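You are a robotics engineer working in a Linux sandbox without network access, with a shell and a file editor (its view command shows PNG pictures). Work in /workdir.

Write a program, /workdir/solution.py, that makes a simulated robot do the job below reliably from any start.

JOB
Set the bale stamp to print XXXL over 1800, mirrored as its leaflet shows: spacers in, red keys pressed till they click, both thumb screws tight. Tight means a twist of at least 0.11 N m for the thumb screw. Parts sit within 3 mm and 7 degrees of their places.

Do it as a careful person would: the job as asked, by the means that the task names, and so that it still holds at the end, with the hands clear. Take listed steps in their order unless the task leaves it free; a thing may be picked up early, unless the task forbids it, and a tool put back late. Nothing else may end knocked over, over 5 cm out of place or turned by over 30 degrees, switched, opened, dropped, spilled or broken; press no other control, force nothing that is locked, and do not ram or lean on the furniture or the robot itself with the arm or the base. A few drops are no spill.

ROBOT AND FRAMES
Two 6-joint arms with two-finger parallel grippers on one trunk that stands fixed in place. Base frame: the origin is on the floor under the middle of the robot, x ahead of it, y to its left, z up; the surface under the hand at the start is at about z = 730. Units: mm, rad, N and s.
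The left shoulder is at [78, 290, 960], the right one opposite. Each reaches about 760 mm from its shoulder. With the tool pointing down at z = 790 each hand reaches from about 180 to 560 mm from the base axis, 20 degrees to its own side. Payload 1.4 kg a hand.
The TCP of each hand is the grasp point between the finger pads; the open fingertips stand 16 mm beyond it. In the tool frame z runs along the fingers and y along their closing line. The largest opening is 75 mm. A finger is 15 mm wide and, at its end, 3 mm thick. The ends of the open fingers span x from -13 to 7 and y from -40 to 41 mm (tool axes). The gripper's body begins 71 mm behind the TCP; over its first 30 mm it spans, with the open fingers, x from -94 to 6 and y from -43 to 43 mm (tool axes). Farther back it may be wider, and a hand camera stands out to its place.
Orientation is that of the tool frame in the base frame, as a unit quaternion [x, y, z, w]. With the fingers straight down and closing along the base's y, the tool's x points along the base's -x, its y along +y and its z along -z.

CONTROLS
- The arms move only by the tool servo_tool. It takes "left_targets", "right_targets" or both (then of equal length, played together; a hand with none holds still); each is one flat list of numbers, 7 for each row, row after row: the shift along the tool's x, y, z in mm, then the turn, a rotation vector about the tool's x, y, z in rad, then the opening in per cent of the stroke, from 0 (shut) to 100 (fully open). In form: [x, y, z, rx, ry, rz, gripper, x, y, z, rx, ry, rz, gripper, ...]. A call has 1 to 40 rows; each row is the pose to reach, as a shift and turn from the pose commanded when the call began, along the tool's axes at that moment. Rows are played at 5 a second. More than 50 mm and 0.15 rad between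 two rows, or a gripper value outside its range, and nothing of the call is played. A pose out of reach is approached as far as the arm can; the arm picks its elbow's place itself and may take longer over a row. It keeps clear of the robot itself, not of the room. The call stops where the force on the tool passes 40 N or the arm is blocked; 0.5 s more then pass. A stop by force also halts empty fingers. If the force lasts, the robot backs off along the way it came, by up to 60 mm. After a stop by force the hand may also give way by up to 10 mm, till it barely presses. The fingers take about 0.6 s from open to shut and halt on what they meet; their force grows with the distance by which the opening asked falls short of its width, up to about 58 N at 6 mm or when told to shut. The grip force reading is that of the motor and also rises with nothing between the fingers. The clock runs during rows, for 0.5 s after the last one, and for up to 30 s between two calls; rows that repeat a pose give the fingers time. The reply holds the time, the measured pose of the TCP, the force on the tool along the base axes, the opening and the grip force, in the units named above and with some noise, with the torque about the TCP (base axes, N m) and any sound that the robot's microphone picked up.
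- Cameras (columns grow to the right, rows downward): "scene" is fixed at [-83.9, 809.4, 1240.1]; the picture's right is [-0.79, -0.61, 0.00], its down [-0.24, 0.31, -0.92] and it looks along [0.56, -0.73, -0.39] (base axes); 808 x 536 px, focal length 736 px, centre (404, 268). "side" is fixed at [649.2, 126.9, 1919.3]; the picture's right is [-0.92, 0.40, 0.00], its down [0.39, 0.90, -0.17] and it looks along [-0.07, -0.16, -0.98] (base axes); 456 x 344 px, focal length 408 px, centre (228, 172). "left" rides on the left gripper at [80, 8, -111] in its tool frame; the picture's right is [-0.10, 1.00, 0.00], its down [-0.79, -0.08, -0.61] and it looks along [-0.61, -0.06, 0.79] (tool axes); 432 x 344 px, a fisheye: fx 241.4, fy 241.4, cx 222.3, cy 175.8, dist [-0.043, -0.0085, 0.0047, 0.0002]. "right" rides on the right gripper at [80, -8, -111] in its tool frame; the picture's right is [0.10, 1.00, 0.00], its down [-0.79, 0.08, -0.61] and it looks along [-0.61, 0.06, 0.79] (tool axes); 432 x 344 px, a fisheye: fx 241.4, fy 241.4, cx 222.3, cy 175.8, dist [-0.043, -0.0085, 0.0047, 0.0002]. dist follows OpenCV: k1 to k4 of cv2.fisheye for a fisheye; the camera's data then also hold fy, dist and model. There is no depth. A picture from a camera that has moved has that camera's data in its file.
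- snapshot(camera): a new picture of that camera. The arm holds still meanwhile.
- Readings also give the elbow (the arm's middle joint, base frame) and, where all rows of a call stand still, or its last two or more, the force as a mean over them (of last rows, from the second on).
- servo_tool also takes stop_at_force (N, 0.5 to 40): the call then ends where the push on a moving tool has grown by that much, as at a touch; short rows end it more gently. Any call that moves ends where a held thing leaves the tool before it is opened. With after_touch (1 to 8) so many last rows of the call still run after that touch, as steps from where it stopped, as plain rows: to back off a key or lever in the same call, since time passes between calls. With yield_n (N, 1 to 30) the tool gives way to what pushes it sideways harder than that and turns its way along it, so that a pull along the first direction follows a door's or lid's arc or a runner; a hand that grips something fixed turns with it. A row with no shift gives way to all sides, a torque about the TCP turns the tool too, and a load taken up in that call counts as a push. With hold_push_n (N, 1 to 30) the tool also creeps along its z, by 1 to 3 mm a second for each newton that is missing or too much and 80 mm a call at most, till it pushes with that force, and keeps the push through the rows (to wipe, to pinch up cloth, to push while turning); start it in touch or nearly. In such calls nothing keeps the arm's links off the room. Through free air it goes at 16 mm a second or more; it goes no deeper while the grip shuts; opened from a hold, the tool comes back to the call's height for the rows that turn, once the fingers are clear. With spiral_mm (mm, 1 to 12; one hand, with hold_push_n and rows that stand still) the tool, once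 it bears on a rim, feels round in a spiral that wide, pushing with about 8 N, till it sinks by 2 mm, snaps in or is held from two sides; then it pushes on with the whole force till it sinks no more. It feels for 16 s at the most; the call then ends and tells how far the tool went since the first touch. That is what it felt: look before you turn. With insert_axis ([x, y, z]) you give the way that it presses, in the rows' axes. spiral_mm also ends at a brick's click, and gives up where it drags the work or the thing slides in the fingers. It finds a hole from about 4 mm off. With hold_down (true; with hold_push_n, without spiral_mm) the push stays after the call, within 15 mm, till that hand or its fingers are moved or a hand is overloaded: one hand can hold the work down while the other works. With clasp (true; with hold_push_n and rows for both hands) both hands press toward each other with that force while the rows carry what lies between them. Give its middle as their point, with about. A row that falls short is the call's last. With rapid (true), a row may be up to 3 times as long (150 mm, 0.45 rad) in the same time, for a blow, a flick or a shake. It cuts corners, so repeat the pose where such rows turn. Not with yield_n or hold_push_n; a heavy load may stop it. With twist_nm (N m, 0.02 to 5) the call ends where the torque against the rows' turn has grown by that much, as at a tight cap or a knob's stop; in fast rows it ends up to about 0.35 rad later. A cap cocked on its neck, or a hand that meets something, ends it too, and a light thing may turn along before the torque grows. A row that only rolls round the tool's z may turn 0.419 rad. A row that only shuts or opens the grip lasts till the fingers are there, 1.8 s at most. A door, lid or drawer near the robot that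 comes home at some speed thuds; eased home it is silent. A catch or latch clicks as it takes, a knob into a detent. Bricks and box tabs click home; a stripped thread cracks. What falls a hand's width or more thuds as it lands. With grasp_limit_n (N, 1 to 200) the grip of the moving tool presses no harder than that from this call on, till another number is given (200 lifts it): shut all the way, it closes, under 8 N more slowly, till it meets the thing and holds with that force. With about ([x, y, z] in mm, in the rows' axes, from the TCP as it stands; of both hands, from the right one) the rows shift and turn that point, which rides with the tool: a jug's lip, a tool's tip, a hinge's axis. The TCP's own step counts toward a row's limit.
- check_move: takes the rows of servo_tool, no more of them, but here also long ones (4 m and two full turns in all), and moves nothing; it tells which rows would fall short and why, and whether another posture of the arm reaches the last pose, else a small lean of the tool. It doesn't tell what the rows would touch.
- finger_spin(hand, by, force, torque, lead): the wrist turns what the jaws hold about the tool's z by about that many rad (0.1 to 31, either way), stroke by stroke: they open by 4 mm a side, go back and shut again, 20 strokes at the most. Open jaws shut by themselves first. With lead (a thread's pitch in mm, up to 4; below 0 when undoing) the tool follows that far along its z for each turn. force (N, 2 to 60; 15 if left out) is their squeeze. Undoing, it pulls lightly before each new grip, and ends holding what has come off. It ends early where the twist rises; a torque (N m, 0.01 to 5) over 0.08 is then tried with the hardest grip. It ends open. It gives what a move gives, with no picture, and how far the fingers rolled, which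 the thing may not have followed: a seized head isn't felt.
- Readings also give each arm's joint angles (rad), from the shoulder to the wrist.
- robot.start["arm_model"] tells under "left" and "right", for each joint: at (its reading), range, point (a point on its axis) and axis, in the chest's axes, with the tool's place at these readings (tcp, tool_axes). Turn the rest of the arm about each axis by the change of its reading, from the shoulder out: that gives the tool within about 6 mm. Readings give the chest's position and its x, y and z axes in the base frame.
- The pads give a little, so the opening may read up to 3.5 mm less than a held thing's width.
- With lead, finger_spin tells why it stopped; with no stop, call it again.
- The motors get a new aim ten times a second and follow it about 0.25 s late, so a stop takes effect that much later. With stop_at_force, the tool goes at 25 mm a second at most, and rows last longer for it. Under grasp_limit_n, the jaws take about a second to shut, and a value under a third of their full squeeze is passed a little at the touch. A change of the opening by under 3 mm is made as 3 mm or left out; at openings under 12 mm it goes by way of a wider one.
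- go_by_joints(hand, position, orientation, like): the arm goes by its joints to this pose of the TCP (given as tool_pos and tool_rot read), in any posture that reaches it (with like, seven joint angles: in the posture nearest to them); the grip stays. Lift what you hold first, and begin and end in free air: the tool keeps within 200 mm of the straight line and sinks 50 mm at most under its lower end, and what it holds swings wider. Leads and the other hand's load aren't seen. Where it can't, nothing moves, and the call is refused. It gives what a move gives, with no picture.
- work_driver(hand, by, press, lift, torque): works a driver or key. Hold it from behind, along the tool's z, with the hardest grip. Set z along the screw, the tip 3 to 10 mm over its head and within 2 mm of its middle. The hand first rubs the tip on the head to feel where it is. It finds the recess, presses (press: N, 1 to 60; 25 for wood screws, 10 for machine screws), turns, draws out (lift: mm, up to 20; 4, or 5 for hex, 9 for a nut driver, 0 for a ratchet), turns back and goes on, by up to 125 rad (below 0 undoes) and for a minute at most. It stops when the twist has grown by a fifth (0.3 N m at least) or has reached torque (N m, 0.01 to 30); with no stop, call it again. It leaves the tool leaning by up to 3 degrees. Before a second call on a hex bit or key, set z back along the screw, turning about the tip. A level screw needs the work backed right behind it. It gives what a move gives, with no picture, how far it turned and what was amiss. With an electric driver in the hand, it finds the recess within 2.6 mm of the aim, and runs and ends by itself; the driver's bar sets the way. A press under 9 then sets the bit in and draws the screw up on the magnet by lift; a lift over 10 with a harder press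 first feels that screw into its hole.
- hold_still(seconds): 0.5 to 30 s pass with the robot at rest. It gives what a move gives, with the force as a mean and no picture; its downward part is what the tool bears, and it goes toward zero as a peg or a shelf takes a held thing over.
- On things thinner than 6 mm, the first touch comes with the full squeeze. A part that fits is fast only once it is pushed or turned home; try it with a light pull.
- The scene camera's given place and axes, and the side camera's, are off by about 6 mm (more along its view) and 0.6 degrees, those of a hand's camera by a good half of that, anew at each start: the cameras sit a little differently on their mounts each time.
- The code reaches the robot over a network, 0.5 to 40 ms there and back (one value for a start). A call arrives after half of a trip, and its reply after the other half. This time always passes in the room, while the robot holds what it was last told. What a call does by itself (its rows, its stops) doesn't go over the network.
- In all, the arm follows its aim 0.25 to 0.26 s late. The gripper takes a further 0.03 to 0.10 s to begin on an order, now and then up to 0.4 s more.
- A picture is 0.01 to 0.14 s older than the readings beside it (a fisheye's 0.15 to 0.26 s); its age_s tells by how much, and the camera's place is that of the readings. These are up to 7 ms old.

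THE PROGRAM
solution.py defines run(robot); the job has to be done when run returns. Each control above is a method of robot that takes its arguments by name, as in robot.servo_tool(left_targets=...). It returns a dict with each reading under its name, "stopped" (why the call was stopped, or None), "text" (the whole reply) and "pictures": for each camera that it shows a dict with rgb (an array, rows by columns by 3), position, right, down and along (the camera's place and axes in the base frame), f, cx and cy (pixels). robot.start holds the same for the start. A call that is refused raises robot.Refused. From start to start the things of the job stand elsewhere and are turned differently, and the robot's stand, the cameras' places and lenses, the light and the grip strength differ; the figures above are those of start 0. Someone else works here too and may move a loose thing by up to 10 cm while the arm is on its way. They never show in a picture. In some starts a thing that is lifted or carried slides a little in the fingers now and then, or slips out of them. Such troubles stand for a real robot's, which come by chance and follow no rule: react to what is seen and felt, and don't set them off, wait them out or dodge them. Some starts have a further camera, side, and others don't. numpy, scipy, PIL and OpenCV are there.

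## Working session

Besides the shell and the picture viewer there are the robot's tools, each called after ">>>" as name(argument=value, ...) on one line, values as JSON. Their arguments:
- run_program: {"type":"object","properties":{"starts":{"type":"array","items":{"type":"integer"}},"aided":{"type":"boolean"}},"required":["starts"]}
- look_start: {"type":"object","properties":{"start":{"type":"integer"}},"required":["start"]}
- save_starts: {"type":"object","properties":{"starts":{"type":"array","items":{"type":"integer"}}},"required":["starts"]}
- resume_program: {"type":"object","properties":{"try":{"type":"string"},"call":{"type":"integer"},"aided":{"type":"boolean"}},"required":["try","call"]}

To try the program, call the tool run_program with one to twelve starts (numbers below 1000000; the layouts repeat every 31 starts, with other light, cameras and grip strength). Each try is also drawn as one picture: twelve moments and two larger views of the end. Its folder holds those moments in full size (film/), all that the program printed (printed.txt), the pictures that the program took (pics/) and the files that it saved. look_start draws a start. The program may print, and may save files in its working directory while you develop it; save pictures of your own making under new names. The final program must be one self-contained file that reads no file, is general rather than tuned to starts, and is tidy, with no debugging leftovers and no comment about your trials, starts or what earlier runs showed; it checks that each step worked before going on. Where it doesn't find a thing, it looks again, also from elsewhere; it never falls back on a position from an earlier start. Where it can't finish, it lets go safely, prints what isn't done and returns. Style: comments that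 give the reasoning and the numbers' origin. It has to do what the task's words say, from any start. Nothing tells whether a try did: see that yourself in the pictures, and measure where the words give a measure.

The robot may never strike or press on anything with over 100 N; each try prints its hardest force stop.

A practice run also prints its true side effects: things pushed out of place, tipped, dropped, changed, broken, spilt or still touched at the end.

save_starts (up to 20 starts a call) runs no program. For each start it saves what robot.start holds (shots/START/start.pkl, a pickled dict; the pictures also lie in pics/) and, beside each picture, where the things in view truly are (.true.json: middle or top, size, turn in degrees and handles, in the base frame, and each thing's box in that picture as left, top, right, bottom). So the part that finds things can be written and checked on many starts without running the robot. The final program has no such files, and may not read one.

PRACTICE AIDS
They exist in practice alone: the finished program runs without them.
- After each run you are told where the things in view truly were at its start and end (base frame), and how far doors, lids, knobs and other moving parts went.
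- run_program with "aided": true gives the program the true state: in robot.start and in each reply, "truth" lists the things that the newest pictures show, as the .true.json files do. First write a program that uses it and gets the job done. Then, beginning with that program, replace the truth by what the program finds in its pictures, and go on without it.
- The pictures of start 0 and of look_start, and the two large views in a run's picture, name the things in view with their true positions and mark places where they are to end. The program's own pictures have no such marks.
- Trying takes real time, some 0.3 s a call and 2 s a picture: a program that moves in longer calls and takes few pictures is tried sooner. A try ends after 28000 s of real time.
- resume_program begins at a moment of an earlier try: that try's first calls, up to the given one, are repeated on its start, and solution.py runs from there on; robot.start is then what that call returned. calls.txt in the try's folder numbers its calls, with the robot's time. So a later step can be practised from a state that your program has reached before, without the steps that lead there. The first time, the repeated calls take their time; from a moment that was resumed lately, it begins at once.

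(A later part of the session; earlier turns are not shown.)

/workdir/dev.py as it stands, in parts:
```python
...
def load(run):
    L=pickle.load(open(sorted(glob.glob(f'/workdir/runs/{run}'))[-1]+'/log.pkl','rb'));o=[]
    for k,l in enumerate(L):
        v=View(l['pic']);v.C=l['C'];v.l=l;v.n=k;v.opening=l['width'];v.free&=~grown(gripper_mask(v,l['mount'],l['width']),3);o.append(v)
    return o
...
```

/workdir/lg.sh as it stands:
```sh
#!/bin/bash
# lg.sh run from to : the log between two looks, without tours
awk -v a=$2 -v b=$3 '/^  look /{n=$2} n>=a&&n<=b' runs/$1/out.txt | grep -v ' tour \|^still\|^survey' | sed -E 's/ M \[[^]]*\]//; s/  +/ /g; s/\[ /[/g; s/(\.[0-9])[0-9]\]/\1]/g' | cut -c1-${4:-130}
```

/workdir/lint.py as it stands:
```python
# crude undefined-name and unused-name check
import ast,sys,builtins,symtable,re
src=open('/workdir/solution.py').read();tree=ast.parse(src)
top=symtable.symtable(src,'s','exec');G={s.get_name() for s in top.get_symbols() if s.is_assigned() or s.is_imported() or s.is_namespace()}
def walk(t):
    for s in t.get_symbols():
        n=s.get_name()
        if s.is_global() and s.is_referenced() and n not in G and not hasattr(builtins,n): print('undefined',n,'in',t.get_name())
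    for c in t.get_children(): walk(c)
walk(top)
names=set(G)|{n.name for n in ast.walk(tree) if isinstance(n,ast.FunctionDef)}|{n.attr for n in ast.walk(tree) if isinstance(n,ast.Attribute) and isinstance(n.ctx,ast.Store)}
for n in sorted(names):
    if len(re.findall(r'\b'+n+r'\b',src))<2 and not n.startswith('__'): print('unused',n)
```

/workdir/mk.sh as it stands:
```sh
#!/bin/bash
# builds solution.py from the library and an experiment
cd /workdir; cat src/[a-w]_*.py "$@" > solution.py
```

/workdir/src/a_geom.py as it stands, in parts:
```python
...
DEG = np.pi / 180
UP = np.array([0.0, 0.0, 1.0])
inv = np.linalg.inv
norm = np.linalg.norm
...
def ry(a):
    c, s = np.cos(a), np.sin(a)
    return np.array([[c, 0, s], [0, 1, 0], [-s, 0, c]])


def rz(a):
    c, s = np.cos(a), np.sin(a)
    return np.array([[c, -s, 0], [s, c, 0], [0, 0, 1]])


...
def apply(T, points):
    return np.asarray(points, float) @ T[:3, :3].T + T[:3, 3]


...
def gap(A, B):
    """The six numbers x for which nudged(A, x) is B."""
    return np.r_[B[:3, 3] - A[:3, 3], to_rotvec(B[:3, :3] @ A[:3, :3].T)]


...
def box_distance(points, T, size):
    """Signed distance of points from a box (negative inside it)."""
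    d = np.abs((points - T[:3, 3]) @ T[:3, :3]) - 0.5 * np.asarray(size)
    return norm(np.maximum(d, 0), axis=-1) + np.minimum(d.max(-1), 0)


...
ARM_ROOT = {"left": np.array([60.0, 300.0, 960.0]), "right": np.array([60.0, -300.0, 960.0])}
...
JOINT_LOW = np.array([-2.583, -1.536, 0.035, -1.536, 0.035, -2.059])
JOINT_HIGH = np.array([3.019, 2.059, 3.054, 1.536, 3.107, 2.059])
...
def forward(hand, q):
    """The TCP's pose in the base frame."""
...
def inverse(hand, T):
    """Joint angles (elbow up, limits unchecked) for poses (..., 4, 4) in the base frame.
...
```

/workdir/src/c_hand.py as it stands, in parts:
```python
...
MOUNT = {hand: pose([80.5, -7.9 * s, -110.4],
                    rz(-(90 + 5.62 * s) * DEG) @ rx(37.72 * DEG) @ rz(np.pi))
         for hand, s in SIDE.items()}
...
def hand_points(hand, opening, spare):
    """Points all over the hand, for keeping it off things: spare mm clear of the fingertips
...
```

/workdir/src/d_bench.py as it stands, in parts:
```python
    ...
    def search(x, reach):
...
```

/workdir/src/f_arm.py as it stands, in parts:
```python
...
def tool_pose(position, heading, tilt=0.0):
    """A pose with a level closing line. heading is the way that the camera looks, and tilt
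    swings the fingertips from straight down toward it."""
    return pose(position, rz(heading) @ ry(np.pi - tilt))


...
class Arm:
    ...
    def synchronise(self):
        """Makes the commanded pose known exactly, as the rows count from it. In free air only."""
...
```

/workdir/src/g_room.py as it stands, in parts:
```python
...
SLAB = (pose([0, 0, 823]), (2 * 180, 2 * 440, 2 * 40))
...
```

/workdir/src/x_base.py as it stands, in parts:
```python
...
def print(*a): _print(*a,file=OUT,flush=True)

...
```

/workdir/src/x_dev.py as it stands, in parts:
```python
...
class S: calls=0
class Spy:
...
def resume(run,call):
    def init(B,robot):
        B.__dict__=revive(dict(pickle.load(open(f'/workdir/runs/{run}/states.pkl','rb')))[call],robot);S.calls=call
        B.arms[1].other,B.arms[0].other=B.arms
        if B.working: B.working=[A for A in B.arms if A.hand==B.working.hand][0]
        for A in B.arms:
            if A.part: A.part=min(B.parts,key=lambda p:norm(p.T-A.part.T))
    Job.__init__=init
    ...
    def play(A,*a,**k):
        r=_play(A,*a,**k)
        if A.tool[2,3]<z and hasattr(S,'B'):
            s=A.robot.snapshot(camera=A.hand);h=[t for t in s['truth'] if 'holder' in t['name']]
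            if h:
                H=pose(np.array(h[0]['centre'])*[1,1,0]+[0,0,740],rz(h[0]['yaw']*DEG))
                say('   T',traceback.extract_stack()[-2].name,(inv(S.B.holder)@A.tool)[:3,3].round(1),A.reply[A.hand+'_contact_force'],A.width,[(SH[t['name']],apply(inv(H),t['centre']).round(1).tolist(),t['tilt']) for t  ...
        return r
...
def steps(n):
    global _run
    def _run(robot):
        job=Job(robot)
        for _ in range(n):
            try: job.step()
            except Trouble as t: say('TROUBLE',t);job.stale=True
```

```bash
cd /workdir; ./lg.sh 022_start17 146 161 190 | head -40; sed -n 415,440p runs/022_start17/calls.txt | cut -c1-420
```

```text
 look 146 r set_block [-0.14 0.35 0.4] 0.67 0.73 [19.91 35.3 -0.8] 
stands 1 0.95
step at call 383
TROUBLE the 8 cannot be gripped where it lies
step at call 383
step at call 408
transfer wide [-176.59 -195.1 1. ] [0. 0. -1.] left 3.03 False tilt -36 [-245. -125. 11.7] [-0.96 0.26 -0.0]
 look 159 l take [0.7 0.74 -0.2] 0.83 0.00 [19.89 35.03 -0.9] 
refit [-0.11 -0.06 0. 0. 0. -0.0] 0.64
 shut l 1325.4 at [-168.96 -185.41 17.6] F [0.3, 0.2, 0.5] w 20.8
 look 160 l carry [-0.44 -0.67 0.7] 0.83 0.00 [19.89 35.03 -0.9] 
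in hand [-1.25 0.42 0.6]
 down l 1339.6 at [-230.44 -130.61 27.4] F [-0.9, -2.0, 6.1] w 20.8
 look 161 l put_down [0.38 -0.65 0.5 ] 0.77 0.00 [19.89 35.03 -0.9] 
put [-5.47 3.03 0. -0. 0. 0.0] 0.68
 land l close_up h12 off [-14.9 -36. 82. ] lag [13 -276 -108 408 435 1807] [0.9, -1.4, 0.6] [0.33 -0.15 2.45 0.96 2.16 0.5]
 land l close_up h12 off [42.4 -61.8 95.1] lag [162 -204 -251 860 267 3262] [0.1, -1.1, -0.3] [0.48 -0.07 2.31 1.41 1.99 2.0]
 land l close_up h12 off [7.1 -70.2 63.4] lag [10 -243 -85 666 337 3094] [-0.1, -1.2, 0.4] [0.33 -0.11 2.48 1.22 2.06 1.8]
TROUBLE the left hand did not get to its place
step at call 427
TROUBLE the left hand did not get to its place
step at call 431
TROUBLE the left hand did not get to its place
step at call 434
TROUBLE the left hand did not get to its place
undone [5, 6, 7, 8, 9, 10, 11, 12, 13]
415 1336.3 s snapshot
416 1339.6 s servo_tool
417 1340.5 s servo_tool
418 1342.1 s servo_tool
419 1345.4 s servo_tool
420 1345.5 s snapshot
421 1350.9 s servo_tool
422 1351.7 s servo_tool
423 1354.3 s servo_tool
424 1355.8 s servo_tool
425 1356.6 s servo_tool
426 1357.3 s servo_tool
427 1358.7 s servo_tool
428 1359.5 s servo_tool
429 1365.8 s servo_tool
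430 1368.6 s servo_tool
431 1371.3 s servo_tool
432 1374.1 s servo_tool
433 1376.9 s servo_tool
434 1379.6 s servo_tool
435 1382.4 s servo_tool
436 1385.2 s servo_tool
437 1387.9 s servo_tool
438 1390.5 s servo_tool
439 1391.4 s servo_tool
```

View /workdir/runs/022_start17/film.png

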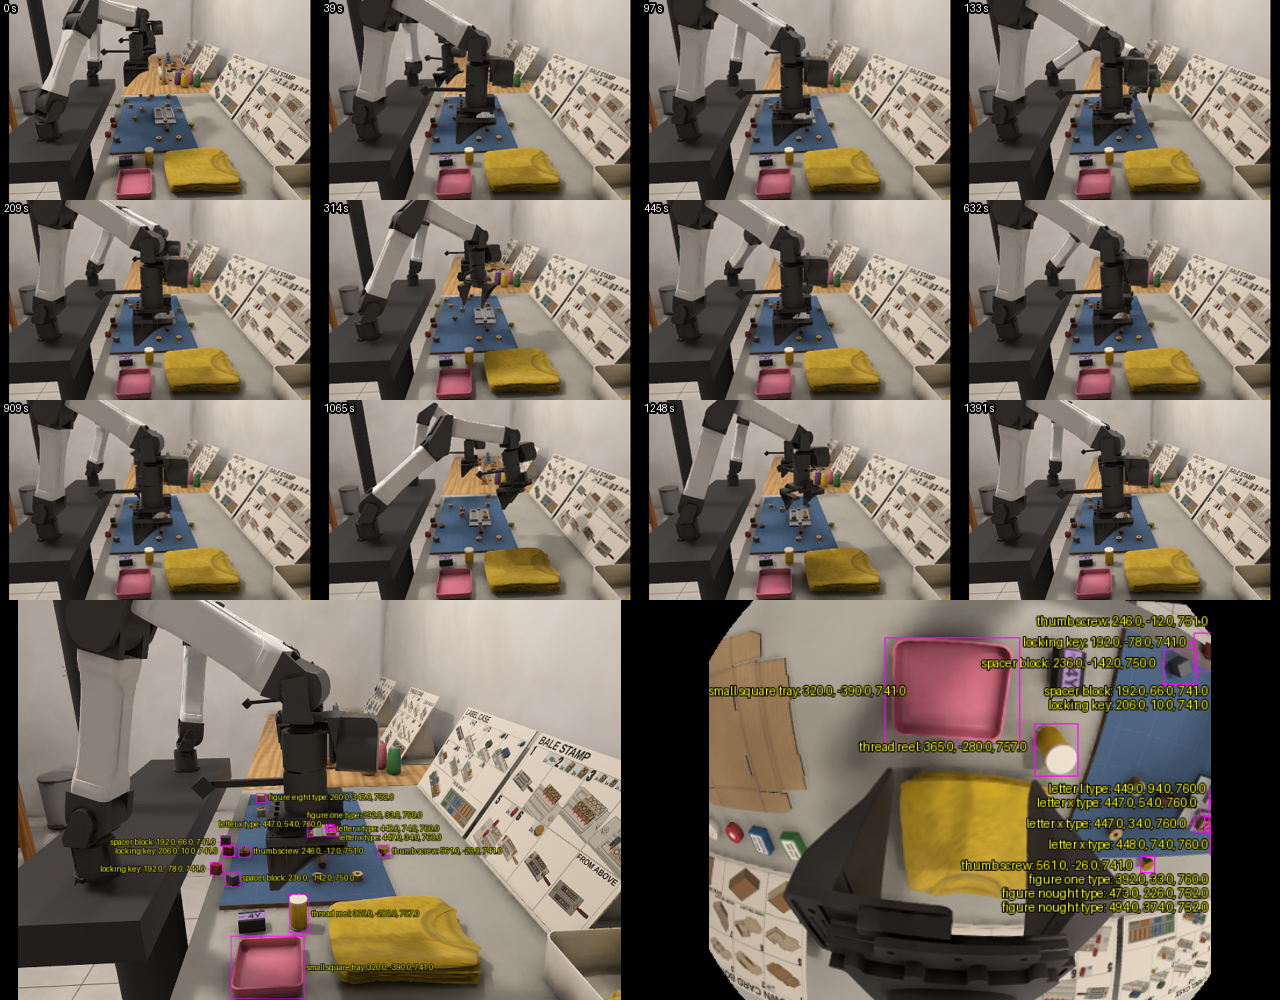

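```bash
cd /workdir; cat > src/y.py <<'E'
resume('022_start17',408);steps(1)
_sv=Spy.servo_tool
def sv(s,**k):
    r=_sv(s,**k)
    A=S.B.working if hasattr(S,'B') else None
    if A is not None:
        q=np.delete(r[A.hand+'_joint angles'],2)
        if norm(gap(A.aim,forward(A.hand,q))[:3])>12: print('from',A.q,'aim',inverse(A.hand,A.aim),'got',q,len(k[A.hand+'_targets'])//7,r['text'][:420],list(r.keys())[:0])
    return r
Spy.servo_tool=sv
E
./mk.sh src/x_dev.py src/y.py; python lint.py
```

```text
unused on_level
unused os
```

>>> resume_program(try="022_start17", call=408, aided=true)

```text
start 17: the program ran to its end; ended at 1345 s after 19 calls; force stops 0; side effects: none; picture: runs/023_start17/film.png
truly, at the start (base frame, mm): letter x type middle [531.0, 151.0, 752.0], turned -115.0 degrees; letter x type middle [390.0, 397.0, 752.0], turned -35.0 degrees; letter x type middle [369.0, 346.0, 752.0], turned 8.0 degrees; letter l type middle [318.0, 451.0, 741.0], turned 179.0 degrees; spacer block middle [192.0, 66.0, 741.0], turned -104.0 degrees; figure one type middle [235.0, 327.0, 752.0], turned 79.0 degrees; figure eight type middle [190.0, 277.0, 740.0], turned -31.0 degrees; figure nought type middle [473.0, 226.0, 752.0], turned 101.0 degrees; figure nought type middle [494.0, 374.0, 752.0], turned -42.0 degrees; spacer block middle [236.0, -142.0, 750.0], turned 42.0 degrees; locking key middle [192.0, -78.0, 741.0], turned -112.0 degrees; locking key middle [206.0, 10.0, 741.0], turned 70.0 degrees; thumb screw middle [301.0, 50.0, 751.0], turned -60.0 degrees; thumb screw middle [561.0, -26.0, 741.0], turned -178.0 degrees; figure seven type middle [270.0, 226.0, 752.0], turned -85.0 degrees; letter m type middle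 [335.0, 164.0, 752.0], turned -95.0 degrees
truly, at the end (base frame, mm): letter x type middle [448.0, 74.0, 760.0], turned -91.0 degrees; letter x type middle [447.0, 34.0, 760.0], turned -91.0 degrees; letter x type middle [447.0, 54.0, 760.0], turned -91.0 degrees; letter l type middle [449.0, 94.0, 760.0], turned -91.0 degrees; spacer block middle [192.0, 66.0, 741.0], turned -104.0 degrees; figure one type middle [392.0, 33.0, 760.0], turned -91.0 degrees; figure eight type middle [259.0, 345.0, 752.0], turned 74.0 degrees; figure nought type middle [473.0, 226.0, 752.0], turned 101.0 degrees; figure nought type middle [494.0, 374.0, 752.0], turned -42.0 degrees; spacer block middle [236.0, -142.0, 750.0], turned 42.0 degrees; locking key middle [192.0, -78.0, 741.0], turned -112.0 degrees; locking key middle [206.0, 10.0, 741.0], turned 70.0 degrees; thumb screw middle [246.0, -12.0, 751.0], turned -24.0 degrees; thumb screw middle [561.0, -26.0, 741.0], turned -178.0 degrees; figure seven type middle [269.0, 223.0, 752.0], turned -90.0 degrees; small square tray middle [320.0, -390.0, 741.0], turned -90.0 degrees
.8
left_finger_force: 0.1
left_joint angles: [0.337, -0.141, 0.0, 2.447, 0.969, 2.164, 0.595]
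left_elbow: [44.0, 306.3, 1221.1]
left hand out of reach, approached as far as the arm can: row 1 (row 1: the arm would meet the robo []
from [ 0.34 -0.14  2.45  0.97  2.16  0.59] aim [ 0.31  0.09  2.55  0.6   1.72 -1.23] got [ 0.5  -0.06  2.27  1.43  1.99  2.04] 40 time_s: 1340.3
left_tool_pos: [197.3, 261.2, 903.3]
left_tool_rot: [-0.623, 0.717, 0.287, 0.122]
left_contact_force: [-0.5, 0.0, -0.2]
left_ft_torque: [-0.01, -0.01, -0.01]
left_gripper_width: 74.8
left_finger_force: 0.1
left_joint angles: [0.501, -0.063, 0.0, 2.272, 1.426, 1.99, 2.039]
left_elbow: [63.1, 298.1, 1223.1]
left hand out of reach, approached as far as the arm can: row 10 (row 10: joint 6 at its end (1 is []
from [ 0.5  -0.06  2.27  1.43  1.99  2.04] aim [ 0.31  0.13  2.56  0.55  1.72 -1.23] got [ 0.48 -0.07  2.31  1.41  1.99  2.04] 5 time_s: 1341.9
left_tool_pos: [191.1, 267.9, 897.6]
left_tool_rot: [-0.63, 0.709, 0.294, 0.117]
left_contact_force: [0.4, -0.4, 0.3]
left_ft_torque: [0.03, -0.01, 0.03]
left_gripper_width: 74.8
left_finger_force: 0.1
left_joint angles: [0.478, -0.072, 0.0, 2.309, 1.408, 1.99, 2.04]
left_elbow: [61.0, 299.0, 1223.1]
right_tool_pos: [335.9, -377.9, 898.1]
right_tool_rot: [0.005, 1.0, 0.001, 0.025]
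right_contact_force:  []
from [ 0.47 -0.08  2.31  1.41  1.99  2.05] aim [ 0.31 -0.16  2.28  1.13  1.73 -1.17] got [ 0.46 -0.08  2.31  1.41  1.99  2.05] 37 time_s: 1343.5
left_tool_pos: [193.1, 269.1, 898.1]
left_tool_rot: [-0.639, 0.703, 0.29, 0.118]
left_contact_force: [-0.1, 0.0, -0.1]
left_ft_torque: [-0.05, 0.02, 0.02]
left_gripper_width: 74.8
left_finger_force: 0.0
left_joint angles: [0.464, -0.077, 0.0, 2.307, 1.407, 1.99, 2.047]
left_elbow: [60.1, 300.0, 1222.8]
left hand out of reach, approached as far as the arm can: row 1 (row 1: joint 6 at its end (1 is at t []
from [ 0.46 -0.08  2.31  1.41  1.99  2.05] aim [ 0.31  0.13  2.56  0.55  1.72 -1.23] got [ 0.33 -0.11  2.47  1.22  2.05  1.87] 15 time_s: 1344.8
left_tool_pos: [181.4, 301.3, 866.4]
left_tool_rot: [-0.624, 0.714, 0.296, 0.11]
left_contact_force: [0.8, -1.3, -0.2]
left_ft_torque: [-0.01, 0.02, 0.04]
left_gripper_width: 74.8
left_finger_force: 0.0
left_joint angles: [0.325, -0.106, 0.0, 2.473, 1.218, 2.053, 1.871]
left_elbow: [52.1, 303.0, 1222.9]
left hand out of reach, approached as far as the arm can: row 4 (row 4: the arm would meet the robot []
3 TROUBLE the left hand did not get to its place
45 4
```

```bash
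cd /workdir; cat > src/y.py <<'E'
import re
def run(robot):
    A=Arm(robot,'left',np.eye(4));A.other=Arm(robot,'right',np.eye(4));A.synchronise()
    rng=np.random.default_rng(1);out=[]
    A.play([inverse('left',tool_pose([380,300,900],0))]*2)
    n=0
    while n<150:
        head=rng.uniform(-110,110)*DEG;tilt=rng.choice([-36,-25,-12,0,12,25,40])*DEG;z=rng.uniform(750,900);az=rng.uniform(-70,60)*DEG
        Ts=[tool_pose(np.r_[ARM_ROOT['left'][:2],z]+r*np.array([np.cos(az),np.sin(az),0]),az+head,tilt) for r in np.arange(340,100,-6)]
        qs=inverse('left',np.array(Ts));ok=np.cumprod((np.minimum(qs-JOINT_LOW,JOINT_HIGH-qs).min(1)>0.03)).sum()
        if ok<15: continue
        Ts=Ts[:ok];n+=1
        rows=[np.r_[gap(np.eye(4),inv(A.aim)@T),100] for T in Ts]
        r=robot.check_move(left_targets=np.ravel(rows).tolist())
        out.append((Ts,r['text']))
        if n<4: print(r['text'][:700],list(r))
    pickle.dump(out,open('probe.pkl','wb'))
E
./mk.sh src/x_dev.py src/y.py
```

```text
(no output)
```

>>> run_program(starts=[17], aided=true)

```text
start 17: the program ran to its end; ended at 7 s after 152 calls; force stops 0; side effects: none; picture: runs/024_start17/film.png
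truly, at the start (base frame, mm): letter x type middle [531.0, 151.0, 752.0], turned -115.0 degrees; letter x type middle [390.0, 397.0, 752.0], turned -35.0 degrees; letter x type middle [369.0, 346.0, 752.0], turned 8.0 degrees; letter l type middle [318.0, 451.0, 741.0], turned 179.0 degrees; spacer block middle [192.0, 66.0, 741.0], turned -104.0 degrees; figure one type middle [235.0, 327.0, 752.0], turned 79.0 degrees; figure eight type middle [190.0, 277.0, 740.0], turned -31.0 degrees; figure nought type middle [473.0, 226.0, 752.0], turned 101.0 degrees; figure nought type middle [494.0, 374.0, 752.0], turned -42.0 degrees; spacer block middle [236.0, -142.0, 750.0], turned 42.0 degrees; locking key middle [192.0, -78.0, 741.0], turned -112.0 degrees; locking key middle [206.0, 10.0, 741.0], turned 70.0 degrees; thumb screw middle [301.0, 50.0, 751.0], turned -60.0 degrees; thumb screw middle [561.0, -26.0, 741.0], turned -178.0 degrees; figure seven type middle [270.0, 226.0, 752.0], turned -85.0 degrees; letter m type middle [335.0, 164.0, 752.0], turned -95.0 degrees
truly, at the end (base frame, mm): letter x type middle [531.0, 151.0, 752.0], turned -115.0 degrees; letter x type middle [390.0, 397.0, 752.0], turned -35.0 degrees; letter x type middle [369.0, 346.0, 752.0], turned 8.0 degrees; letter l type middle [318.0, 451.0, 741.0], turned 179.0 degrees; spacer block middle [192.0, 66.0, 741.0], turned -104.0 degrees; figure one type middle [235.0, 327.0, 752.0], turned 79.0 degrees; figure eight type middle [190.0, 277.0, 740.0], turned -31.0 degrees; figure nought type middle [473.0, 226.0, 752.0], turned 101.0 degrees; figure nought type middle [494.0, 374.0, 752.0], turned -42.0 degrees; spacer block middle [236.0, -142.0, 750.0], turned 42.0 degrees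; locking key middle [192.0, -78.0, 741.0], turned -112.0 degrees; locking key middle [206.0, 10.0, 741.0], turned 70.0 degrees; thumb screw middle [301.0, 50.0, 751.0], turned -60.0 degrees; thumb screw middle [561.0, -26.0, 741.0], turned -178.0 degrees; figure seven type middle [270.0, 226.0, 752.0], turned -85.0 degrees; letter m type middle [335.0, 164.0, 752.0], turned -95.0 degrees
left hand would fall short: row 7, 8, 9, 10, 11, 12, 13, 14, 15, 16, 17, 18, 19, 20, 21, 22, 23, 24, 25, 26, 27, 28, 29, 30 (row 7: the arm would meet the robot's body; short by 8.0 mm and 0.0 rad; no clear posture reaches the last pose from here) ['stopped', 'text', 'left hand would fall short', 'truth', 'pictures']
left hand would fall short: row 23, 24, 25, 26, 27, 28, 29, 30, 31, 32, 33, 34, 35, 36, 37, 38, 39, 40 (row 23: the arm would meet the robot's body; short by 5.0 mm and 0.0 rad; no clear posture reaches the last pose from here) ['stopped', 'text', 'left hand would fall short', 'truth', 'pictures']
left hand would fall short: row 15, 16, 17, 18, 19, 20, 21, 22, 23, 24, 25, 26, 27, 28, 29, 30, 31, 32, 33, 34, 35, 36, 37, 38, 39 (row 15: the arm would meet the robot's body; short by 3.0 mm and 0.0 rad; no clear posture reaches the last pose from here) ['stopped', 'text', 'left hand would fall short', 'truth', 'pictures']
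```

```bash
cd /workdir; cat > t23.py <<'E'
from dev import *
import re
D=pickle.load(open('runs/024_start17/probe.pkl','rb'))
def seg(p,a,b):
    t=np.clip((p-a)@(b-a)/((b-a)@(b-a)),0,1);return norm(p-a-t[...,None]*(b-a),axis=-1)
rows=[]
print(collections.Counter(re.sub(r'\d+','',(re.findall(r'\(row \d+: ([^;]*)',t)or['ok'])[0]) for _,t in D))
P=hand_points('left',75,0)
for Ts,t in D:
    m=re.search(r'\(row (\d+): ([^;]*); short by ([\d.]+)',t)
    k=int(m[1])-1 if m else len(Ts)-1
    if m and ('meet' not in m[2] or k==0): continue
    T=Ts[k];q=inverse('left',T);R=rz(-q[0]);sh=ARM_ROOT['left']+R[:,0]*20;el=sh+(R@ry(q[1]))[:,2]*264
    cam=apply(T,MOUNT['left'][:3,3]);W=apply(T,P)
    ds=box_distance(W,*SLAB);
    da=seg(W,ARM_ROOT['left']-100*UP,ARM_ROOT['left']);du=seg(W,sh,el)
    rows.append([bool(m),ds.min(),da.min(),du.min(),*P[ds.argmin()],*P[np.minimum(da,du).argmin()],T[2,3],q[2],'itself' in t])
rows=np.array(rows);rows=rows[np.lexsort((rows[:,1],rows[:,0]))]
np.set_printoptions(precision=1,threshold=100000)
print(rows[rows[:,0]==1][::1,1:].round(1)); print(rows[rows[:,0]==0][:,1:4].min(0),(rows[:,0]==0).sum())
E
python t23.py | sed -E 's/  +/ /g' | head -150
```

```text
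Counter({"the arm would meet the robot's body": 104, 'the arm would meet the other arm': 43, 'ok': 3})
[[ -26. 93.9 101.6 8.2 -63.9 -55. 101.4 -4.1 -112.9 763.1 2.5 0. ]
 [ -24.7 75.2 44.2 6.8 40.1 16.5 98.7 23.8 -112.9 844.5 2.4 0. ]
 [ -24.4 48.3 90.7 8.4 64.2 -66. 98.7 23.8 -112.9 753.7 2.7 0. ]
 [ -24.4 98.8 108.9 8.2 63.9 -55. 8.4 64.2 -66. 774.1 2.6 0. ]
 [ -24.2 120. 101.7 -95.4 63.9 -55. -44. 70. -166. 775.5 2.7 0. ]
 [ -23.9 129.5 113.8 8.4 -64.2 -66. -44. -70. -166. 763.5 2.7 0. ]
 [ -22.8 99.4 97. 6.8 40.1 16.5 8.4 64.2 -66. 845.3 2.4 0. ]
 [ -22.8 96.3 101.6 8. -59.2 -42. 8.2 -63.9 -55. 796.6 2.6 0. ]
 [ -22.4 119.1 115.9 6.8 -40.1 16.5 8.4 -64.2 -66. 846.2 2.5 0. ]
 [ -22.4 111.2 113.5 8.4 -64.2 -66. 5.5 -49.5 -166. 769.1 2.9 0. ]
 [ -22.3 66.1 70. 8. -59.2 -42. 101.4 -4.1 -112.9 781.1 2.6 0. ]
 [ -22.3 133.3 117.3 8.2 -63.9 -55. 101.4 -4.1 -112.9 770.1 2.2 0. ]
 [ -22.1 100.2 94. 8.1 -61.4 -48. 5.5 -49.5 -166. 789.3 2.7 0. ]
 [ -21.9 119.9 116.4 8.4 -64.2 -66. -93.5 -49.5 -166. 775.2 2.6 0. ]
 [ -21.4 110.9 130. 98.7 23.8 -112.9 98.7 23.8 -112.9 755.5 2.8 0. ]
 [ -21.3 84.4 73.9 7.3 44.9 -8. 76.6 21.6 -130. 831.2 2.6 0. ]
 [ -21.1 105.9 101.8 7.3 -44.9 -8. 101.4 -4.1 -112.9 828.3 2.4 0. ]
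 [ -21.1 109.2 143.2 98.7 23.8 -112.9 98.7 23.8 -112.9 769.7 2.7 0. ]
 [ -20.7 37.5 63. 8. -59.2 -42. 101.4 -4.1 -112.9 765.9 2.7 0. ]
 [ -20.6 114.1 109.6 -95.4 63.9 -55. 8.4 64.2 -66. 854. 2.5 0. ]
 [ -20.5 113.9 126.9 6.8 40.1 16.5 8.2 63.9 -55. 812.9 2.4 0. ]
 [ -20.5 90. 75.9 7.3 -44.9 -8. 101.4 -4.1 -112.9 798. 2.4 0. ]
 [ -20.2 101.2 88. 98.7 23.8 -112.9 5.5 49.5 -166. 802.4 2.9 0. ]
 [ -20.1 84.5 74.1 -5. -40.1 16.5 8.4 -64.2 -66. 858. 2.6 0. ]
 [ -19.5 77.8 66.2 6.9 41. 12. -51. 64.2 -66. 853.4 2.6 0. ]
 [ -19.4 96.5 77.5 6.9 -41. 12. 5.5 -49.5 -166. 856.7 2.7 0. ]
 [ -19.3 77.5 65.2 6.8 40.1 16.5 -36.2 64.2 -66. 858.8 2.6 0. ]
 [ -19. 92.7 86.8 10. -15. -66. 101.4 -4.1 -112.9 768.4 2.3 0. ]
 [ -19. 115.5 96.3 7.8 -37.5 -34. 5.5 -49.5 -166. 809.3 2.7 0. ]
 [ -18.8 114.9 110.7 8.4 -64.2 -66. 5.5 -49.5 -166. 779.4 2.9 0. ]
 [ -18.8 101.6 83.1 -80.6 63.9 -55. -44. 70. -166. 773.2 2.7 0. ]
 [ -18.7 106.9 97.2 7.8 55.7 -34. 98.7 23.8 -112.9 804. 2.5 0. ]
 [ -18.4 107. 96.8 -36.2 -63.9 -55. -44. -70. -166. 778.2 2.7 0. ]
 [ -18.4 145.5 136.5 6.8 37.5 16.5 8.4 64.2 -66. 853.9 2.3 0. ]
 [ -18.4 79.3 64.9 8.1 -61.4 -48. 5.5 -49.5 -166. 810.2 2.9 0. ]
 [ -18.3 81.4 78.1 8.1 61.4 -48. 5.5 49.5 -166. 799.4 2.8 0. ]
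 [ -18.3 89.4 87. 7.6 -51.7 -25. 5.5 -49.5 -166. 813.6 2.7 0. ]
 [ -18.1 100.4 83.3 90.1 22.9 -101.8 5.5 49.5 -166. 790.7 2.8 0. ]
 [ -18. 105.5 132.7 101.4 -4.1 -112.9 101.4 -4.1 -112.9 773.5 2.7 0. ]
 [ -17.9 111.7 95.8 -13.4 42.1 6. -44. 70. -166. 844.8 2.6 0. ]
 [ -17.9 62.1 36.4 6.8 37.5 16.5 98.7 23.8 -112.9 859.9 2.4 0. ]
 [ -17.9 142.6 131.1 98.7 23.8 -112.9 -44. 70. -166. 754. 2.7 0. ]
 [ -17.7 92.4 81.7 7.8 55.7 -34. -44. 70. -166. 807.8 2.7 0. ]
 [ -17.7 118.5 104. 98.7 23.8 -112.9 5.5 49.5 -166. 803. 2.8 0. ]
 [ -17.7 65.6 66. 8. 48.3 -42. 98.7 23.8 -112.9 799.5 2.6 0. ]
 [ -17.5 157.7 122.8 6.8 -37.5 16.5 101.4 -4.1 -112.9 836.5 2.1 0. ]
 [ -17.4 115.8 97.1 7.3 -44.9 -8. 101.4 -4.1 -112.9 789.6 2.3 0. ]
 [ -17.3 65.3 79.4 7.6 51.7 -25. 98.7 23.8 -112.9 782. 2.6 0. ]
 [ -17.3 90.4 92. 7.4 -47.9 -16. 8.2 -63.9 -55. 821.5 2.6 0. ]
 [ -17.1 98.4 78.6 8. 59.2 -42. -44. 70. -166. 806.5 2.7 0. ]
 [ -16.5 87.6 80.9 7.8 55.7 -34. 98.7 23.8 -112.9 812.5 2.6 0. ]
 [ -16.5 70.5 63.8 7.6 51.7 -25. 98.7 23.8 -112.9 808.2 2.5 0. ]
 [ -16.5 95.3 91.9 7.8 55.7 -34. 5.5 49.5 -166. 807.6 2.7 0. ]
 [ -16.4 56.7 48.7 7.1 43.3 0. 101.4 -4.1 -112.9 820.9 2.6 0. ]
 [ -16.4 89.8 91.1 7.4 47.9 -16. 8.4 64.2 -66. 829.3 2.7 0. ]
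 [ -16.3 129.6 117.9 -13.4 42.1 6. 8.4 64.2 -66. 850.7 2.4 0. ]
 [ -16.2 101.3 85.7 -5. 40.1 16.5 98.7 23.8 -112.9 863.9 2.4 0. ]
 [ -16.1 120.4 108. 7.3 -44.9 -8. 101.4 -4.1 -112.9 792.5 2.4 0. ]
 [ -16. 105.7 90.2 -20.1 -55.7 -34. -44. -70. -166. 808. 2.6 0. ]
 [ -15.5 113.7 100. 7.3 -44.9 -8. -44. -70. -166. 836.5 2.6 0. ]
 [ -15.5 164.4 153.8 8.4 64.2 -66. -44. 70. -166. 762.3 2.5 0. ]
 [ -15.4 145.3 168.3 100. 9.8 -112.9 101.4 -4.1 -112.9 754.1 2.4 0. ]
 [ -15.2 88.5 88. 8. -59.2 -42. 5.5 -49.5 -166. 810.9 2.8 0. ]
 [ -15.1 152.1 132.8 -21.3 64.2 -66. -44. 70. -166. 775. 2.6 0. ]
 [ -14.8 81. 77. 7.6 -51.7 -25. 79.4 -6.3 -130. 817.3 2.7 0. ]
 [ -14.7 92.5 74.2 7.8 -55.7 -34. -44. -70. -166. 827.3 2.8 0. ]
 [ -13.8 96.8 77. 7.8 -55.7 -34. -44. -70. -166. 822.8 2.7 0. ]
 [ -13.7 119.9 113.8 70.9 -7.1 -119. -44. -70. -166. 751.1 2.8 0. ]
 [ -13.6 120.1 110.8 62.3 -8. -107.9 5.5 -49.5 -166. 764.7 2.8 0. ]
 [ -13.3 161.4 145. -51. -64.2 -66. -44. -70. -166. 759.8 2.5 0. ]
 [ -13.3 167.5 189. 101.4 -4.1 -112.9 101.4 -4.1 -112.9 771.6 2.5 0. ]
 [ -13.2 149.2 137.4 98.7 23.8 -112.9 5.5 49.5 -166. 807.1 2.7 0. ]
 [ -13. 157.3 137.2 -36.2 -64.2 -66. -44. -70. -166. 781.5 2.5 0. ]
 [ -12.9 150.1 132.4 8.4 64.2 -66. -44. 70. -166. 772.4 2.6 0. ]
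 [ -12.6 86.6 68.9 6.8 -37.5 16.5 5.5 -49.5 -166. 867.4 2.7 0. ]
 [ -12. 98.9 82.2 73.3 -6.9 -99.3 5.5 -49.5 -166. 813.5 2.9 0. ]
 [ -11.4 101.2 96.4 8.1 61.4 -48. 98.7 23.8 -112.9 803.6 2.5 0. ]
 [ -11.2 139.5 120.1 -5. 40.1 16.5 98.7 23.8 -112.9 868.1 2.2 0. ]
 [ -10.2 163.2 125.7 6.9 41. 12. 98.7 23.8 -112.9 799. 2.1 0. ]
 [ -10.1 43.8 54.7 8. 37.5 -42. 98.7 23.8 -112.9 813.5 2.7 0. ]
 [ -10. 55. 45.6 6.8 37.5 16.5 76.6 21.6 -130. 870.8 2.7 0. ]
 [ -9.9 105.6 92.3 6.8 37.5 16.5 8.4 64.2 -66. 871. 2.6 0. ]
 [ -9.7 105.9 79.4 6.8 -37.5 16.5 101.4 -4.1 -112.9 820.7 2.3 0. ]
 [ -8.2 97.8 87.4 -5. -37.5 16.5 8.4 -64.2 -66. 871.1 2.5 0. ]
 [ -7.8 67.2 72. 8.2 37.5 -55. 101.4 -4.1 -112.9 794.3 2.6 0. ]
 [ -6.2 48.3 33. 7.1 43.3 0. 5.5 49.5 -166. 857.9 2.9 0. ]
 [ -5.4 100. 82.7 -5. -37.5 16.5 -21.3 -64.2 -66. 874.1 2.5 0. ]
 [ -4.6 68.8 56.7 6.8 -37.5 16.5 8.4 -64.2 -66. 876.2 2.6 0. ]
 [ -3.3 75.8 63.7 84.4 -5.8 -90.8 5.5 -49.5 -166. 813.1 2.9 0. ]
 [ -2.9 49. 52.9 84.4 -5.8 -90.8 101.4 -4.1 -112.9 844.8 2.9 0. ]
 [ -1. 35.5 61.8 10. -45. -66. 98.7 23.8 -112.9 781. 2.7 0. ]
 [ 0.9 63.3 46.5 6.8 37.5 16.5 8.4 64.2 -66. 881.5 2.6 0. ]
 [ 2.4 57.5 42.9 6.8 37.5 16.5 8.4 64.2 -66. 883.2 2.6 0. ]
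 [ 4.5 59.6 43.7 6.8 37.5 16.5 8.4 64.2 -66. 885.3 2.6 0. ]
 [ 5.1 57.1 47.6 7.6 -51.7 -25. 101.4 -4.1 -112.9 844.8 2.6 0. ]
 [ 9.4 57.4 46.9 6.8 37.5 16.5 8.4 64.2 -66. 889.4 2.6 0. ]
 [ 9.5 52. 39.6 7.3 44.9 -8. 5.5 49.5 -166. 866.5 2.9 0. ]
 [ 13.4 67.9 32.7 -5. -37.5 16.5 100. 9.8 -112.9 893.6 2.4 0. ]
 [ 17.6 63.9 45.8 -5. -37.5 16.5 8.4 -64.2 -66. 897.1 2.5 0. ]
 [ 17.7 61.5 34. 6.8 40.1 16.5 98.7 23.8 -112.9 895. 2.4 0. ]
 [ 17.8 60.7 43.4 -5. 37.5 16.5 8.4 64.2 -66. 898. 2.5 0. ]
 [ 23.2 58.8 44.7 8. -59.2 -42. 98.7 23.8 -112.9 824.8 2.5 0. ]
 [ 42.1 68.9 51.6 7.1 43.3 0. 98.7 23.8 -112.9 883.2 2.6 0. ]
 [ 54.6 64.5 51.8 7.4 47.9 -16. 98.7 23.8 -112.9 876. 2.6 0. ]]
[ -8.3 149.8 136.4] 3
```

```bash
cd /workdir; for r in runs/02[0-2]_start* runs/01[6-9]_start*; do [ -f $r/out.txt ] && grep -B5 'TROUBLE a part slipped' $r/out.txt | grep -v '^  look\|^step\|TROUBLE' | sed -E "s/ M \[[^]]*\]//; s/  +/ /g; s/\[ /[/g; s/; the commanded.*//" | cut -c1-150 | sed "s|^|${r#runs/} |"; done; echo; grep -h -A3 '^transfer screw' runs/02[0-2]_start*/out.txt runs/01[6-9]_start*/out.txt | grep '^transfer\|shut' | sed -E "s/ M \[[^]]*\]//; s/  +/ /g; s/\[ /[/g" | paste - - | cut -c1-220 | grep -v '\[-\?0\. -\?0\. 1\.\] \(left\|right\)'
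```

```text
022_start0 refit [1.17 -5.15 0. 0. 0. -0.3 ] 0.48
022_start0  shut r 2569.7 at [180.53 28.4 19.2 ] F [-1.5, -0.6, 3.1] w 23.5
022_start0 in hand [1.00 0.33 0.37]
022_start0 EVENT 2578.6 stopped in row 5 (right hand): the held thing left the tool
022_start17 transfer 1 [-227.9 -150.19 12. ] [0. 0. 1.] left 0.30 True tilt 12 [66.83 6.49 20. ] [0. 0. 1.]
022_start17 refit [0.18 0.03 0. 0. 0. 0.02] 0.67
022_start17  shut l 655.6 at [-223.23 -151.36 32.55] F [0.3, -0.3, 5.3] w 21.0
022_start17 EVENT 660.0 stopped in row 19 (left hand): the held thing left the tool
022_start28 transfer screw [152. 208.79 1. ] [0. 0. -1.] right 5.23 False tilt 50 [140. 0. 12.94] [-0.96 -0.26 -0.07]
022_start28 refit [-0.26 -0.59 0. -0. 0. 0.21] 0.60
022_start28  shut r 1387.5 at [145.64 204.42 8.9 ] F [0.8, 1.5, 3.1] w 23.7
022_start28 EVENT 1389.6 stopped in row 7 (right hand): the held thing left the tool
016_start0 refit [-0.01 0.46 0. 0. 0. 0.01] 0.65
016_start0  shut l 311.9 at [-186.71 -160.67 23.96] F [0.2, 0.5, 1.5] w 17.0
016_start0 EVENT 316.2 stopped in row 19 (left hand): the held thing left the tool
016_start0  land l carry h12 off [-15.4 -24.5 21.1] lag [-80 -80 9 61 8 631] [-1.5, 1.1, 0.3] [0.3 0.38 2.08 0.69 1.59 -0.53]
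016_start20 refit [0.57 -0.46 0. 0. 0. -0. ] 0.68
016_start20  shut l 393.9 at [-198.91 -175.47 17.38] F [-1.1, -0.7, 0.6] w 16.8
016_start20 EVENT 400.2 stopped in row 30 (left hand): the held thing left the tool
016_start20  land l carry h12 off [1. -1.2 12.2] lag [10 -27 -30 69 15 14] [-1.0, 1.5, 0.6] [0.38 0.36 2.13 0.69 1.58 1.07]
017_start16 transfer X [69.82 -147.2 12. ] [0. 0. 1.] right 0.11 True tilt 0 [102.43 38.55 20. ] [0. 0. 1.]
017_start16 refit [0.5 0.32 0. 0. 0. 0.01] 0.64
017_start16  shut r 276.2 at [70.48 -145.92 27.85] F [0.5, 0.0, 2.1] w 21.0
017_start16 EVENT 279.0 stopped in row 11 (right hand): the held thing left the tool
017_start20 transfer X [-139.68 35.45 12. ] [0. 0. 1.] left 1.11 False tilt 0 [-105. -75. 12.] [0. 0. 1.]
017_start20 refit [-0.11 -0.16 0. 0. 0. 0.04] 0.72
017_start20  shut l 201.1 at [-139.13 35.91 25.45] F [1.3, -0.2, 5.6] w 18.9
017_start20 EVENT 202.7 stopped in row 6 (left hand): the held thing left the tool

transfer screw [177.54 42.31 11. ] [0. 0. -1.] right 5.19 False tilt 50 [245. -75. 12.94] [-0.86 -0.5 -0.07]	 shut r 2569.7 at [180.53 28.4 19.2 ] F [-1.5, -0.6, 3.1] w 23.5
transfer screw [222.09 -102.41 11. ] [0. 0. -1.] right 5.11 False tilt -36 [210. -125. 12.94] [0.71 0.71 -0.07]	 shut r 2681.7 at [216.75 -108.18 18.45] F [-1.2, -1.7, -0.5] w 23.5
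transfer screw [204.37 -118.14 11.8 ] [0.7 0.72 -0. ] right 0.46 True tilt -36 [157.62 -16.3 25.7 ] [0. 0. 1.]	 shut r 2714.3 at [212.47 -110.61 22.97] F [-1.2, 1.4, 1.5] w 23.8
transfer screw [152. 208.79 1. ] [0. 0. -1.] right 5.23 False tilt 50 [140. 0. 12.94] [-0.96 -0.26 -0.07]	 shut r 1387.5 at [145.64 204.42 8.9 ] F [0.8, 1.5, 3.1] w 23.7
transfer screw [179.98 172.86 -1.18] [-0.32 0.72 0.62] right 1.35 True tilt 12 [76.37 50.79 25.7 ] [0. 0. 1.]	 shut r 1491.2 at [178.1 180.56 19.16] F [1.9, -0.2, 4.7] w 22.9
transfer screw [383.83 -20.41 -1.18] [-0.78 -0.1 0.62] right 0.25 True tilt 0 [24.79 -1.73 25.7 ] [0. 0. 1.]	transfer screw [383.83 -20.41 -1.18] [-0.78 -0.1 0.62] right 0.25 True tilt 0 [24.55 -2.32 25.7 ] [0. 0. 1.]
transfer screw [383.83 -20.41 -1.18] [-0.78 -0.1 0.62] right 0.25 True tilt 0 [24.91 -2.5 25.7 ] [0. 0. 1.]	transfer screw [383.83 -20.41 -1.18] [-0.78 -0.1 0.62] right 0.25 True tilt 0 [24.62 -2.26 25.7 ] [0. 0. 1.]
```

```bash
cd /workdir; ./lg.sh 022_start0 150 170 170 | grep -v '^in hand\|^refit' | head -70; cat runs/022_start*/out.txt | grep '^  look' | sed -E 's/\[[^]]*\]//' | awk '$4=="carry"||$4=="set_block"||$4=="tighten"||$4=="drag"{print $4, int($6*10)/10}' | sort | uniq -c | awk '{printf "%s:%s=%s ",$2,$3,$1}'
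```

```text
 look 150 r study [0.37 -0.7 -0.0] 0.77 0.42 [87.08 -67.99 35.1] 
 look 151 r study [-1.33 0.29 0.7] 0.71 0.67 [86.81 -68.46 35.2 ] 
 look 152 r study [0.47 0.66 0.3] 0.73 0.65 [86.49 -68.26 35.1] 
 look 153 r study [-0.82 0.28 -0.4] 0.75 0.50 [86.96 -68.26 35.2] 
 look 154 r study [-0.7 1.52 0.5] 0.82 0.62 [86.88 -68.26 35.2] 
ring [-6.84 0. ]
step at call 525
transfer key [59.45 -131.94 29. ] [0. 0. 1.] right 1.14 False tilt 0 [-35. -125. 11.] [0. 0. 1.]
 look 155 r take [0.05 -0.47 -0.0] 0.67 0.58 [87.07 -68.25 35.2] 
 shut r 1439.2 at [56.22 -134.51 39.2] F [0.1, 1.6, 3.8] w 21.1
 look 156 r carry [1.21 1.26 0.2] 0.83 0.56 [86.78 -68.7 34.8] 
 down r 1452.5 at [-31.42 -121.76 21.2] F [-0.8, -1.1, 0.7] w 21.1
 look 157 r put_down [1.04 0.39 -0.2] 0.84 0.66 [86.63 -68.41 35.2] 
put [0.49 0.53 0. -0. -0. -0.0] 0.68
step at call 537
transfer 1 [140.42 -64.5 20. ] [0. 0. 1.] right 1.17 False tilt 0 [245. -75. 12.] [0. 0. 1.]
 look 158 r take [0.55 -0.06 -0.0] 0.83 0.69 [86.44 -68.39 35.2 ] 
 shut r 1468.9 at [141.08 -64.22 35.7] F [-2.1, -0.6, 1.4] w 20.8
 look 159 r carry [0.1 -0.34 0.1] 0.82 0.74 [86.65 -68.11 35.2] 
 down r 1476.1 at [245.74 -74.75 28.1] F [0.2, 0.7, 4.3] w 20.8
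 look 160 r put_down [0.81 -0.46 -0.1] 0.81 0.77 [86.62 -68.23 35.2] 
put [0.97 0.42 0. 0. 0. -0.0] 0.69
step at call 548
transfer 0 [95.38 -96.26 20. ] [0. 0. 1.] right 1.20 False tilt 0 [245. -25. 12.] [0. -0. 1.]
 look 161 r take [-0.37 -0.4 0.4] 0.72 0.77 [86.76 -68.05 35.1] 
 shut r 1498.5 at [91.17 -98.56 35.9] F [-1.8, -1.9, 2.3] w 20.8
 look 162 r carry [0.79 -0.17 0.2] 0.80 0.76 [86.53 -68.29 35.2] 
 down r 1512.6 at [245.9 -25.69 28.6 ] F [-0.2, -0.4, -0.1] w 20.8
 look 163 r put_down [-0.04 -0.48 0.0] 0.83 0.76 [86.64 -68.34 35.3 ] 
put [-0.55 -0.98 0. -0. -0. -0.0] 0.69
step at call 561
transfer spacer [68.99 -113.6 18.5 ] [0. 0. 1.] left 1.23 False tilt 0 [0. -25. 10.5] [0. -0. 1.]
 look 164 l take [1.07 -0.19 0.0] 0.73 0.80 [86.7 -68.11 35.3 ] 
 shut l 1535.1 at [73.78 -114.69 37.7 ] F [-0.1, 1.1, 1.9] w 14.9
 look 165 l carry [-1.14 0.06 0.8] 0.85 0.68 [87.07 -67.87 35.3] 
 land l put_down h25 off [1. 0.7 2.8] lag [3 -1 -16 19 11 4] [-1.1, 0.5, 0.9] [0.47 1. 1.18 0.97 1.6 1.5]
 down l 1545.4 at [-0.22 -23.64 32.7] F [-1.1, 0.5, 0.9] w 14.9
 look 166 l put_down [-1.07 0.75 0.7] 0.86 0.70 [87. -67.92 35.3] 
put [-2.07 1.47 0. -0. -0. 0.0] 0.59
step at call 573
transfer wide [99.34 -93.53 17.9] [-0.78 -0.52 -0.3] right 2.77 False tilt 0 [35. 25. 12.2] [-0.97 0.23 0.0]
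 look 167 r take [-0.23 -0.47 -0.1] 0.72 0.75 [86.8 -68.1 35.1] 
TROUBLE the wide is not where it was
step at call 576
carry:0=8 carry:0.1=1 carry:0.2=1 carry:0.4=11 carry:0.5=14 carry:0.6=57 carry:0.7=80 carry:0.8=21 drag:0.6=6 drag:0.7=9 drag:0.8=7 set_block:0.5=5 set_block:0.6=32 set_block:0.7=54 set_block:0.8=13 tighten:0.4=13 tighten:0.5=21 tighten:0.6=48 tighten:0.7=11 
```

```bash
cd /workdir; for r in runs/016_start2 runs/017_start12 runs/017_start20 runs/02[0-2]_start*; do grep -h 'screw in\|screw stands\|tight after\|TROUBLE.*screw\|^transfer screw.*True' $r/out.txt | sed -E "s/ at \[[^]]*\]//; s/ M \[[^]]*\]//; s/  +/ /g; s/\[ /[/g; s/^transfer screw \[[^]]*\]/T/; s/(tilt -?[0-9]+).*/\1/" | tr '\n' ';' | sed "s|^|${r#runs/} |"; echo; done | grep -v '^$'; ./lg.sh 022_start0 236 242 170
```

```text
016_start2 T [0. 0. 1.] right 0.46 True tilt 38; screw in [0.14 -0.12 2.37] r 839.5 F [-0.5, -0.1, 0.1] w 23.2;T [0. 0. 1.] right 0.64 True tilt 50; screw in [0.52 1.62 0.14] r 1165.7 F [0.4, 0.4, 1.2] w 23.6;
017_start12 T [0. 0. 1.] left 0.46 True tilt 38; screw in [0.26 -0.39 1.86] l 664.6 F [-3.1, 1.4, 6.7] w 23.2;screw stands 0.52;tight after 6.02;TROUBLE no loose screw was found;T [0. 0. 1.] left 0.04 True tilt -12; screw in [-0.2 0.24 1.84] l 1098.6 F [-0.6, -0.2, 2.6] w 23.7;screw stands 0.65;tight after 6.02;
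017_start20 T [0. 0. 1.] right 0.24 True tilt -12; screw in [0.22 0.13 0.46] r 872.9 F [-1.3, 0.6, 0.6] w 23.8;screw stands 0.68;tight after 5.98;T [0. 0. 1.] right 0.24 True tilt -12; screw in [-1.06 -2.74 3.68] r 1451.4 F [-1.7, -1.8, 5.6] w 23.4; screw in [-1.32 -2.95 3.24] r 1456.5 F [-3.1, -2.7, 5.1] w 23.4; screw in [-0.89 -0.66 2.43] r 1461.6 F [2.0, 0.5, 1.9] w 23.1;screw stands 0.65;tight after 5.98;
022_start0 T [0. 0. 1.] right 0.04 True tilt -12; screw in [0.85 0.48 1.95] r 2075.5 F [-1.4, -1.5, 5.1] w 23.8;screw stands 0.64;tight after 6.00;T [0. 0. 1.] right 0.04 True tilt 12; screw in [1.49 -4.45 2.87] r 2409.1 F [0.0, 0.8, 12.5] w 23.2;screw stands 0.69;TROUBLE the fingers did not close on the screw's head;T [0.7 0.72 -0. ] right 0.46 True tilt -36; screw in [-0.24 0.12 1.92] r 2725.3 F [1.3, 1.0, -0.2] w 23.8;screw stands 0.45;tight after 6.00;
022_start28 T [0. 0. 1.] left 0.04 True tilt -12; screw in [1.64 -0.51 1.96] l 1066.8 F [0.9, 0.2, 5.2] w 23.1;screw stands 0.70;tight after 6.02;T [-0.32 0.72 0.62] right 1.35 True tilt 12; screw in [0.14 -0.65 1.66] r 1501.6 F [-0.9, 0.2, 4.7] w 22.9;screw stands 0.44;tight after 6.01;
022_start30 T [0. 0. 1.] left 0.04 True tilt 12; screw in [-1.72 -2.7 3.69] l 1071.7 F [0.5, -0.6, 10.9] w 23.8; screw in [-1.51 -3.38 3.72] l 1074.2 F [0.2, -0.8, 11.8] w 23.8; screw in [-1.49 -3.72 3.47] l 1076.8 F [-1.9, 1.0, 11.0] w 23.8; screw in [-1.92 -3.44 3.62] l 1079.3 F [-1.2, -0.4, 9.7] w 23.8; screw in [0.09 -1.1 1.25] l 1081.9 F [-0.3, -1.0, 3.3] w 23.7;screw stands 0.58;tight after 5.99;T [0. 0. 1.] right 0.04 True tilt 12; screw in [-0.1 0.6 1.23] r 1414.3 F [-2.2, -0.7, -0.5] w 23.7;screw stands 0.63;tight after 5.99;
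 look 236 r take [-0.42 0.75 -0.1] 0.88 0.72 [84.89 -63.73 33.5] 
refit [-0.19 0.51 0. 0. 0. -0.0] 0.64
 shut r 2401.4 at [53.57 -175.75 19.5] F [-0.3, 0.2, 3.6] w 23.2
 look 237 r carry [-0.11 -0.07 -0.1] 0.81 0.77 [85.09 -63.72 33.5] 
in hand [-0.25 0.59 0.6]
 land r set_screw h12 off [1.5 -4.4 2.9] lag [1 -7 -8 39 7 9] [0.0, 0.8, 12.5] [0.43 0.82 1.45 0.67 1.5 -0.0]
 screw in [1.49 -4.45 2.8] r 2409.1 at [159.16 -21.86 45.8] F [0.0, 0.8, 12.5] w 23.2
 look 238 r set_screw [-0.58 -0.19 0.0] 0.83 0.74 [85. -63.62 33.5] 
screw stands 0.69
step at call 915
tighten right 210.0 180.0
 look 239 r tighten [-0.74 -0.67 0.0] 0.89 0.58 [84.7 -63.52 33.5] 
 stroke 180 [-1. 0. -5. 11. -3. -6.] r 2431.8 at [156.72 -17.27 43.9] F [2.4, 0.8, 1.5] w 24.3
 look 240 r tighten [-1.16 -0.96 -0.1] 0.89 0.58 [84.93 -63.62 33.7] 
 stroke 179 [0. -1. 1. -5. -11. -9.] r 2452.7 at [154.41 -15.66 43.0] F [2.0, 0.2, 1.6] w 24.3
 look 241 r tighten [-1.16 -0.52 -0.0] 0.89 0.58 [84.86 -63.67 33.6] 
TROUBLE the fingers did not close on the screw's head
step at call 937
```

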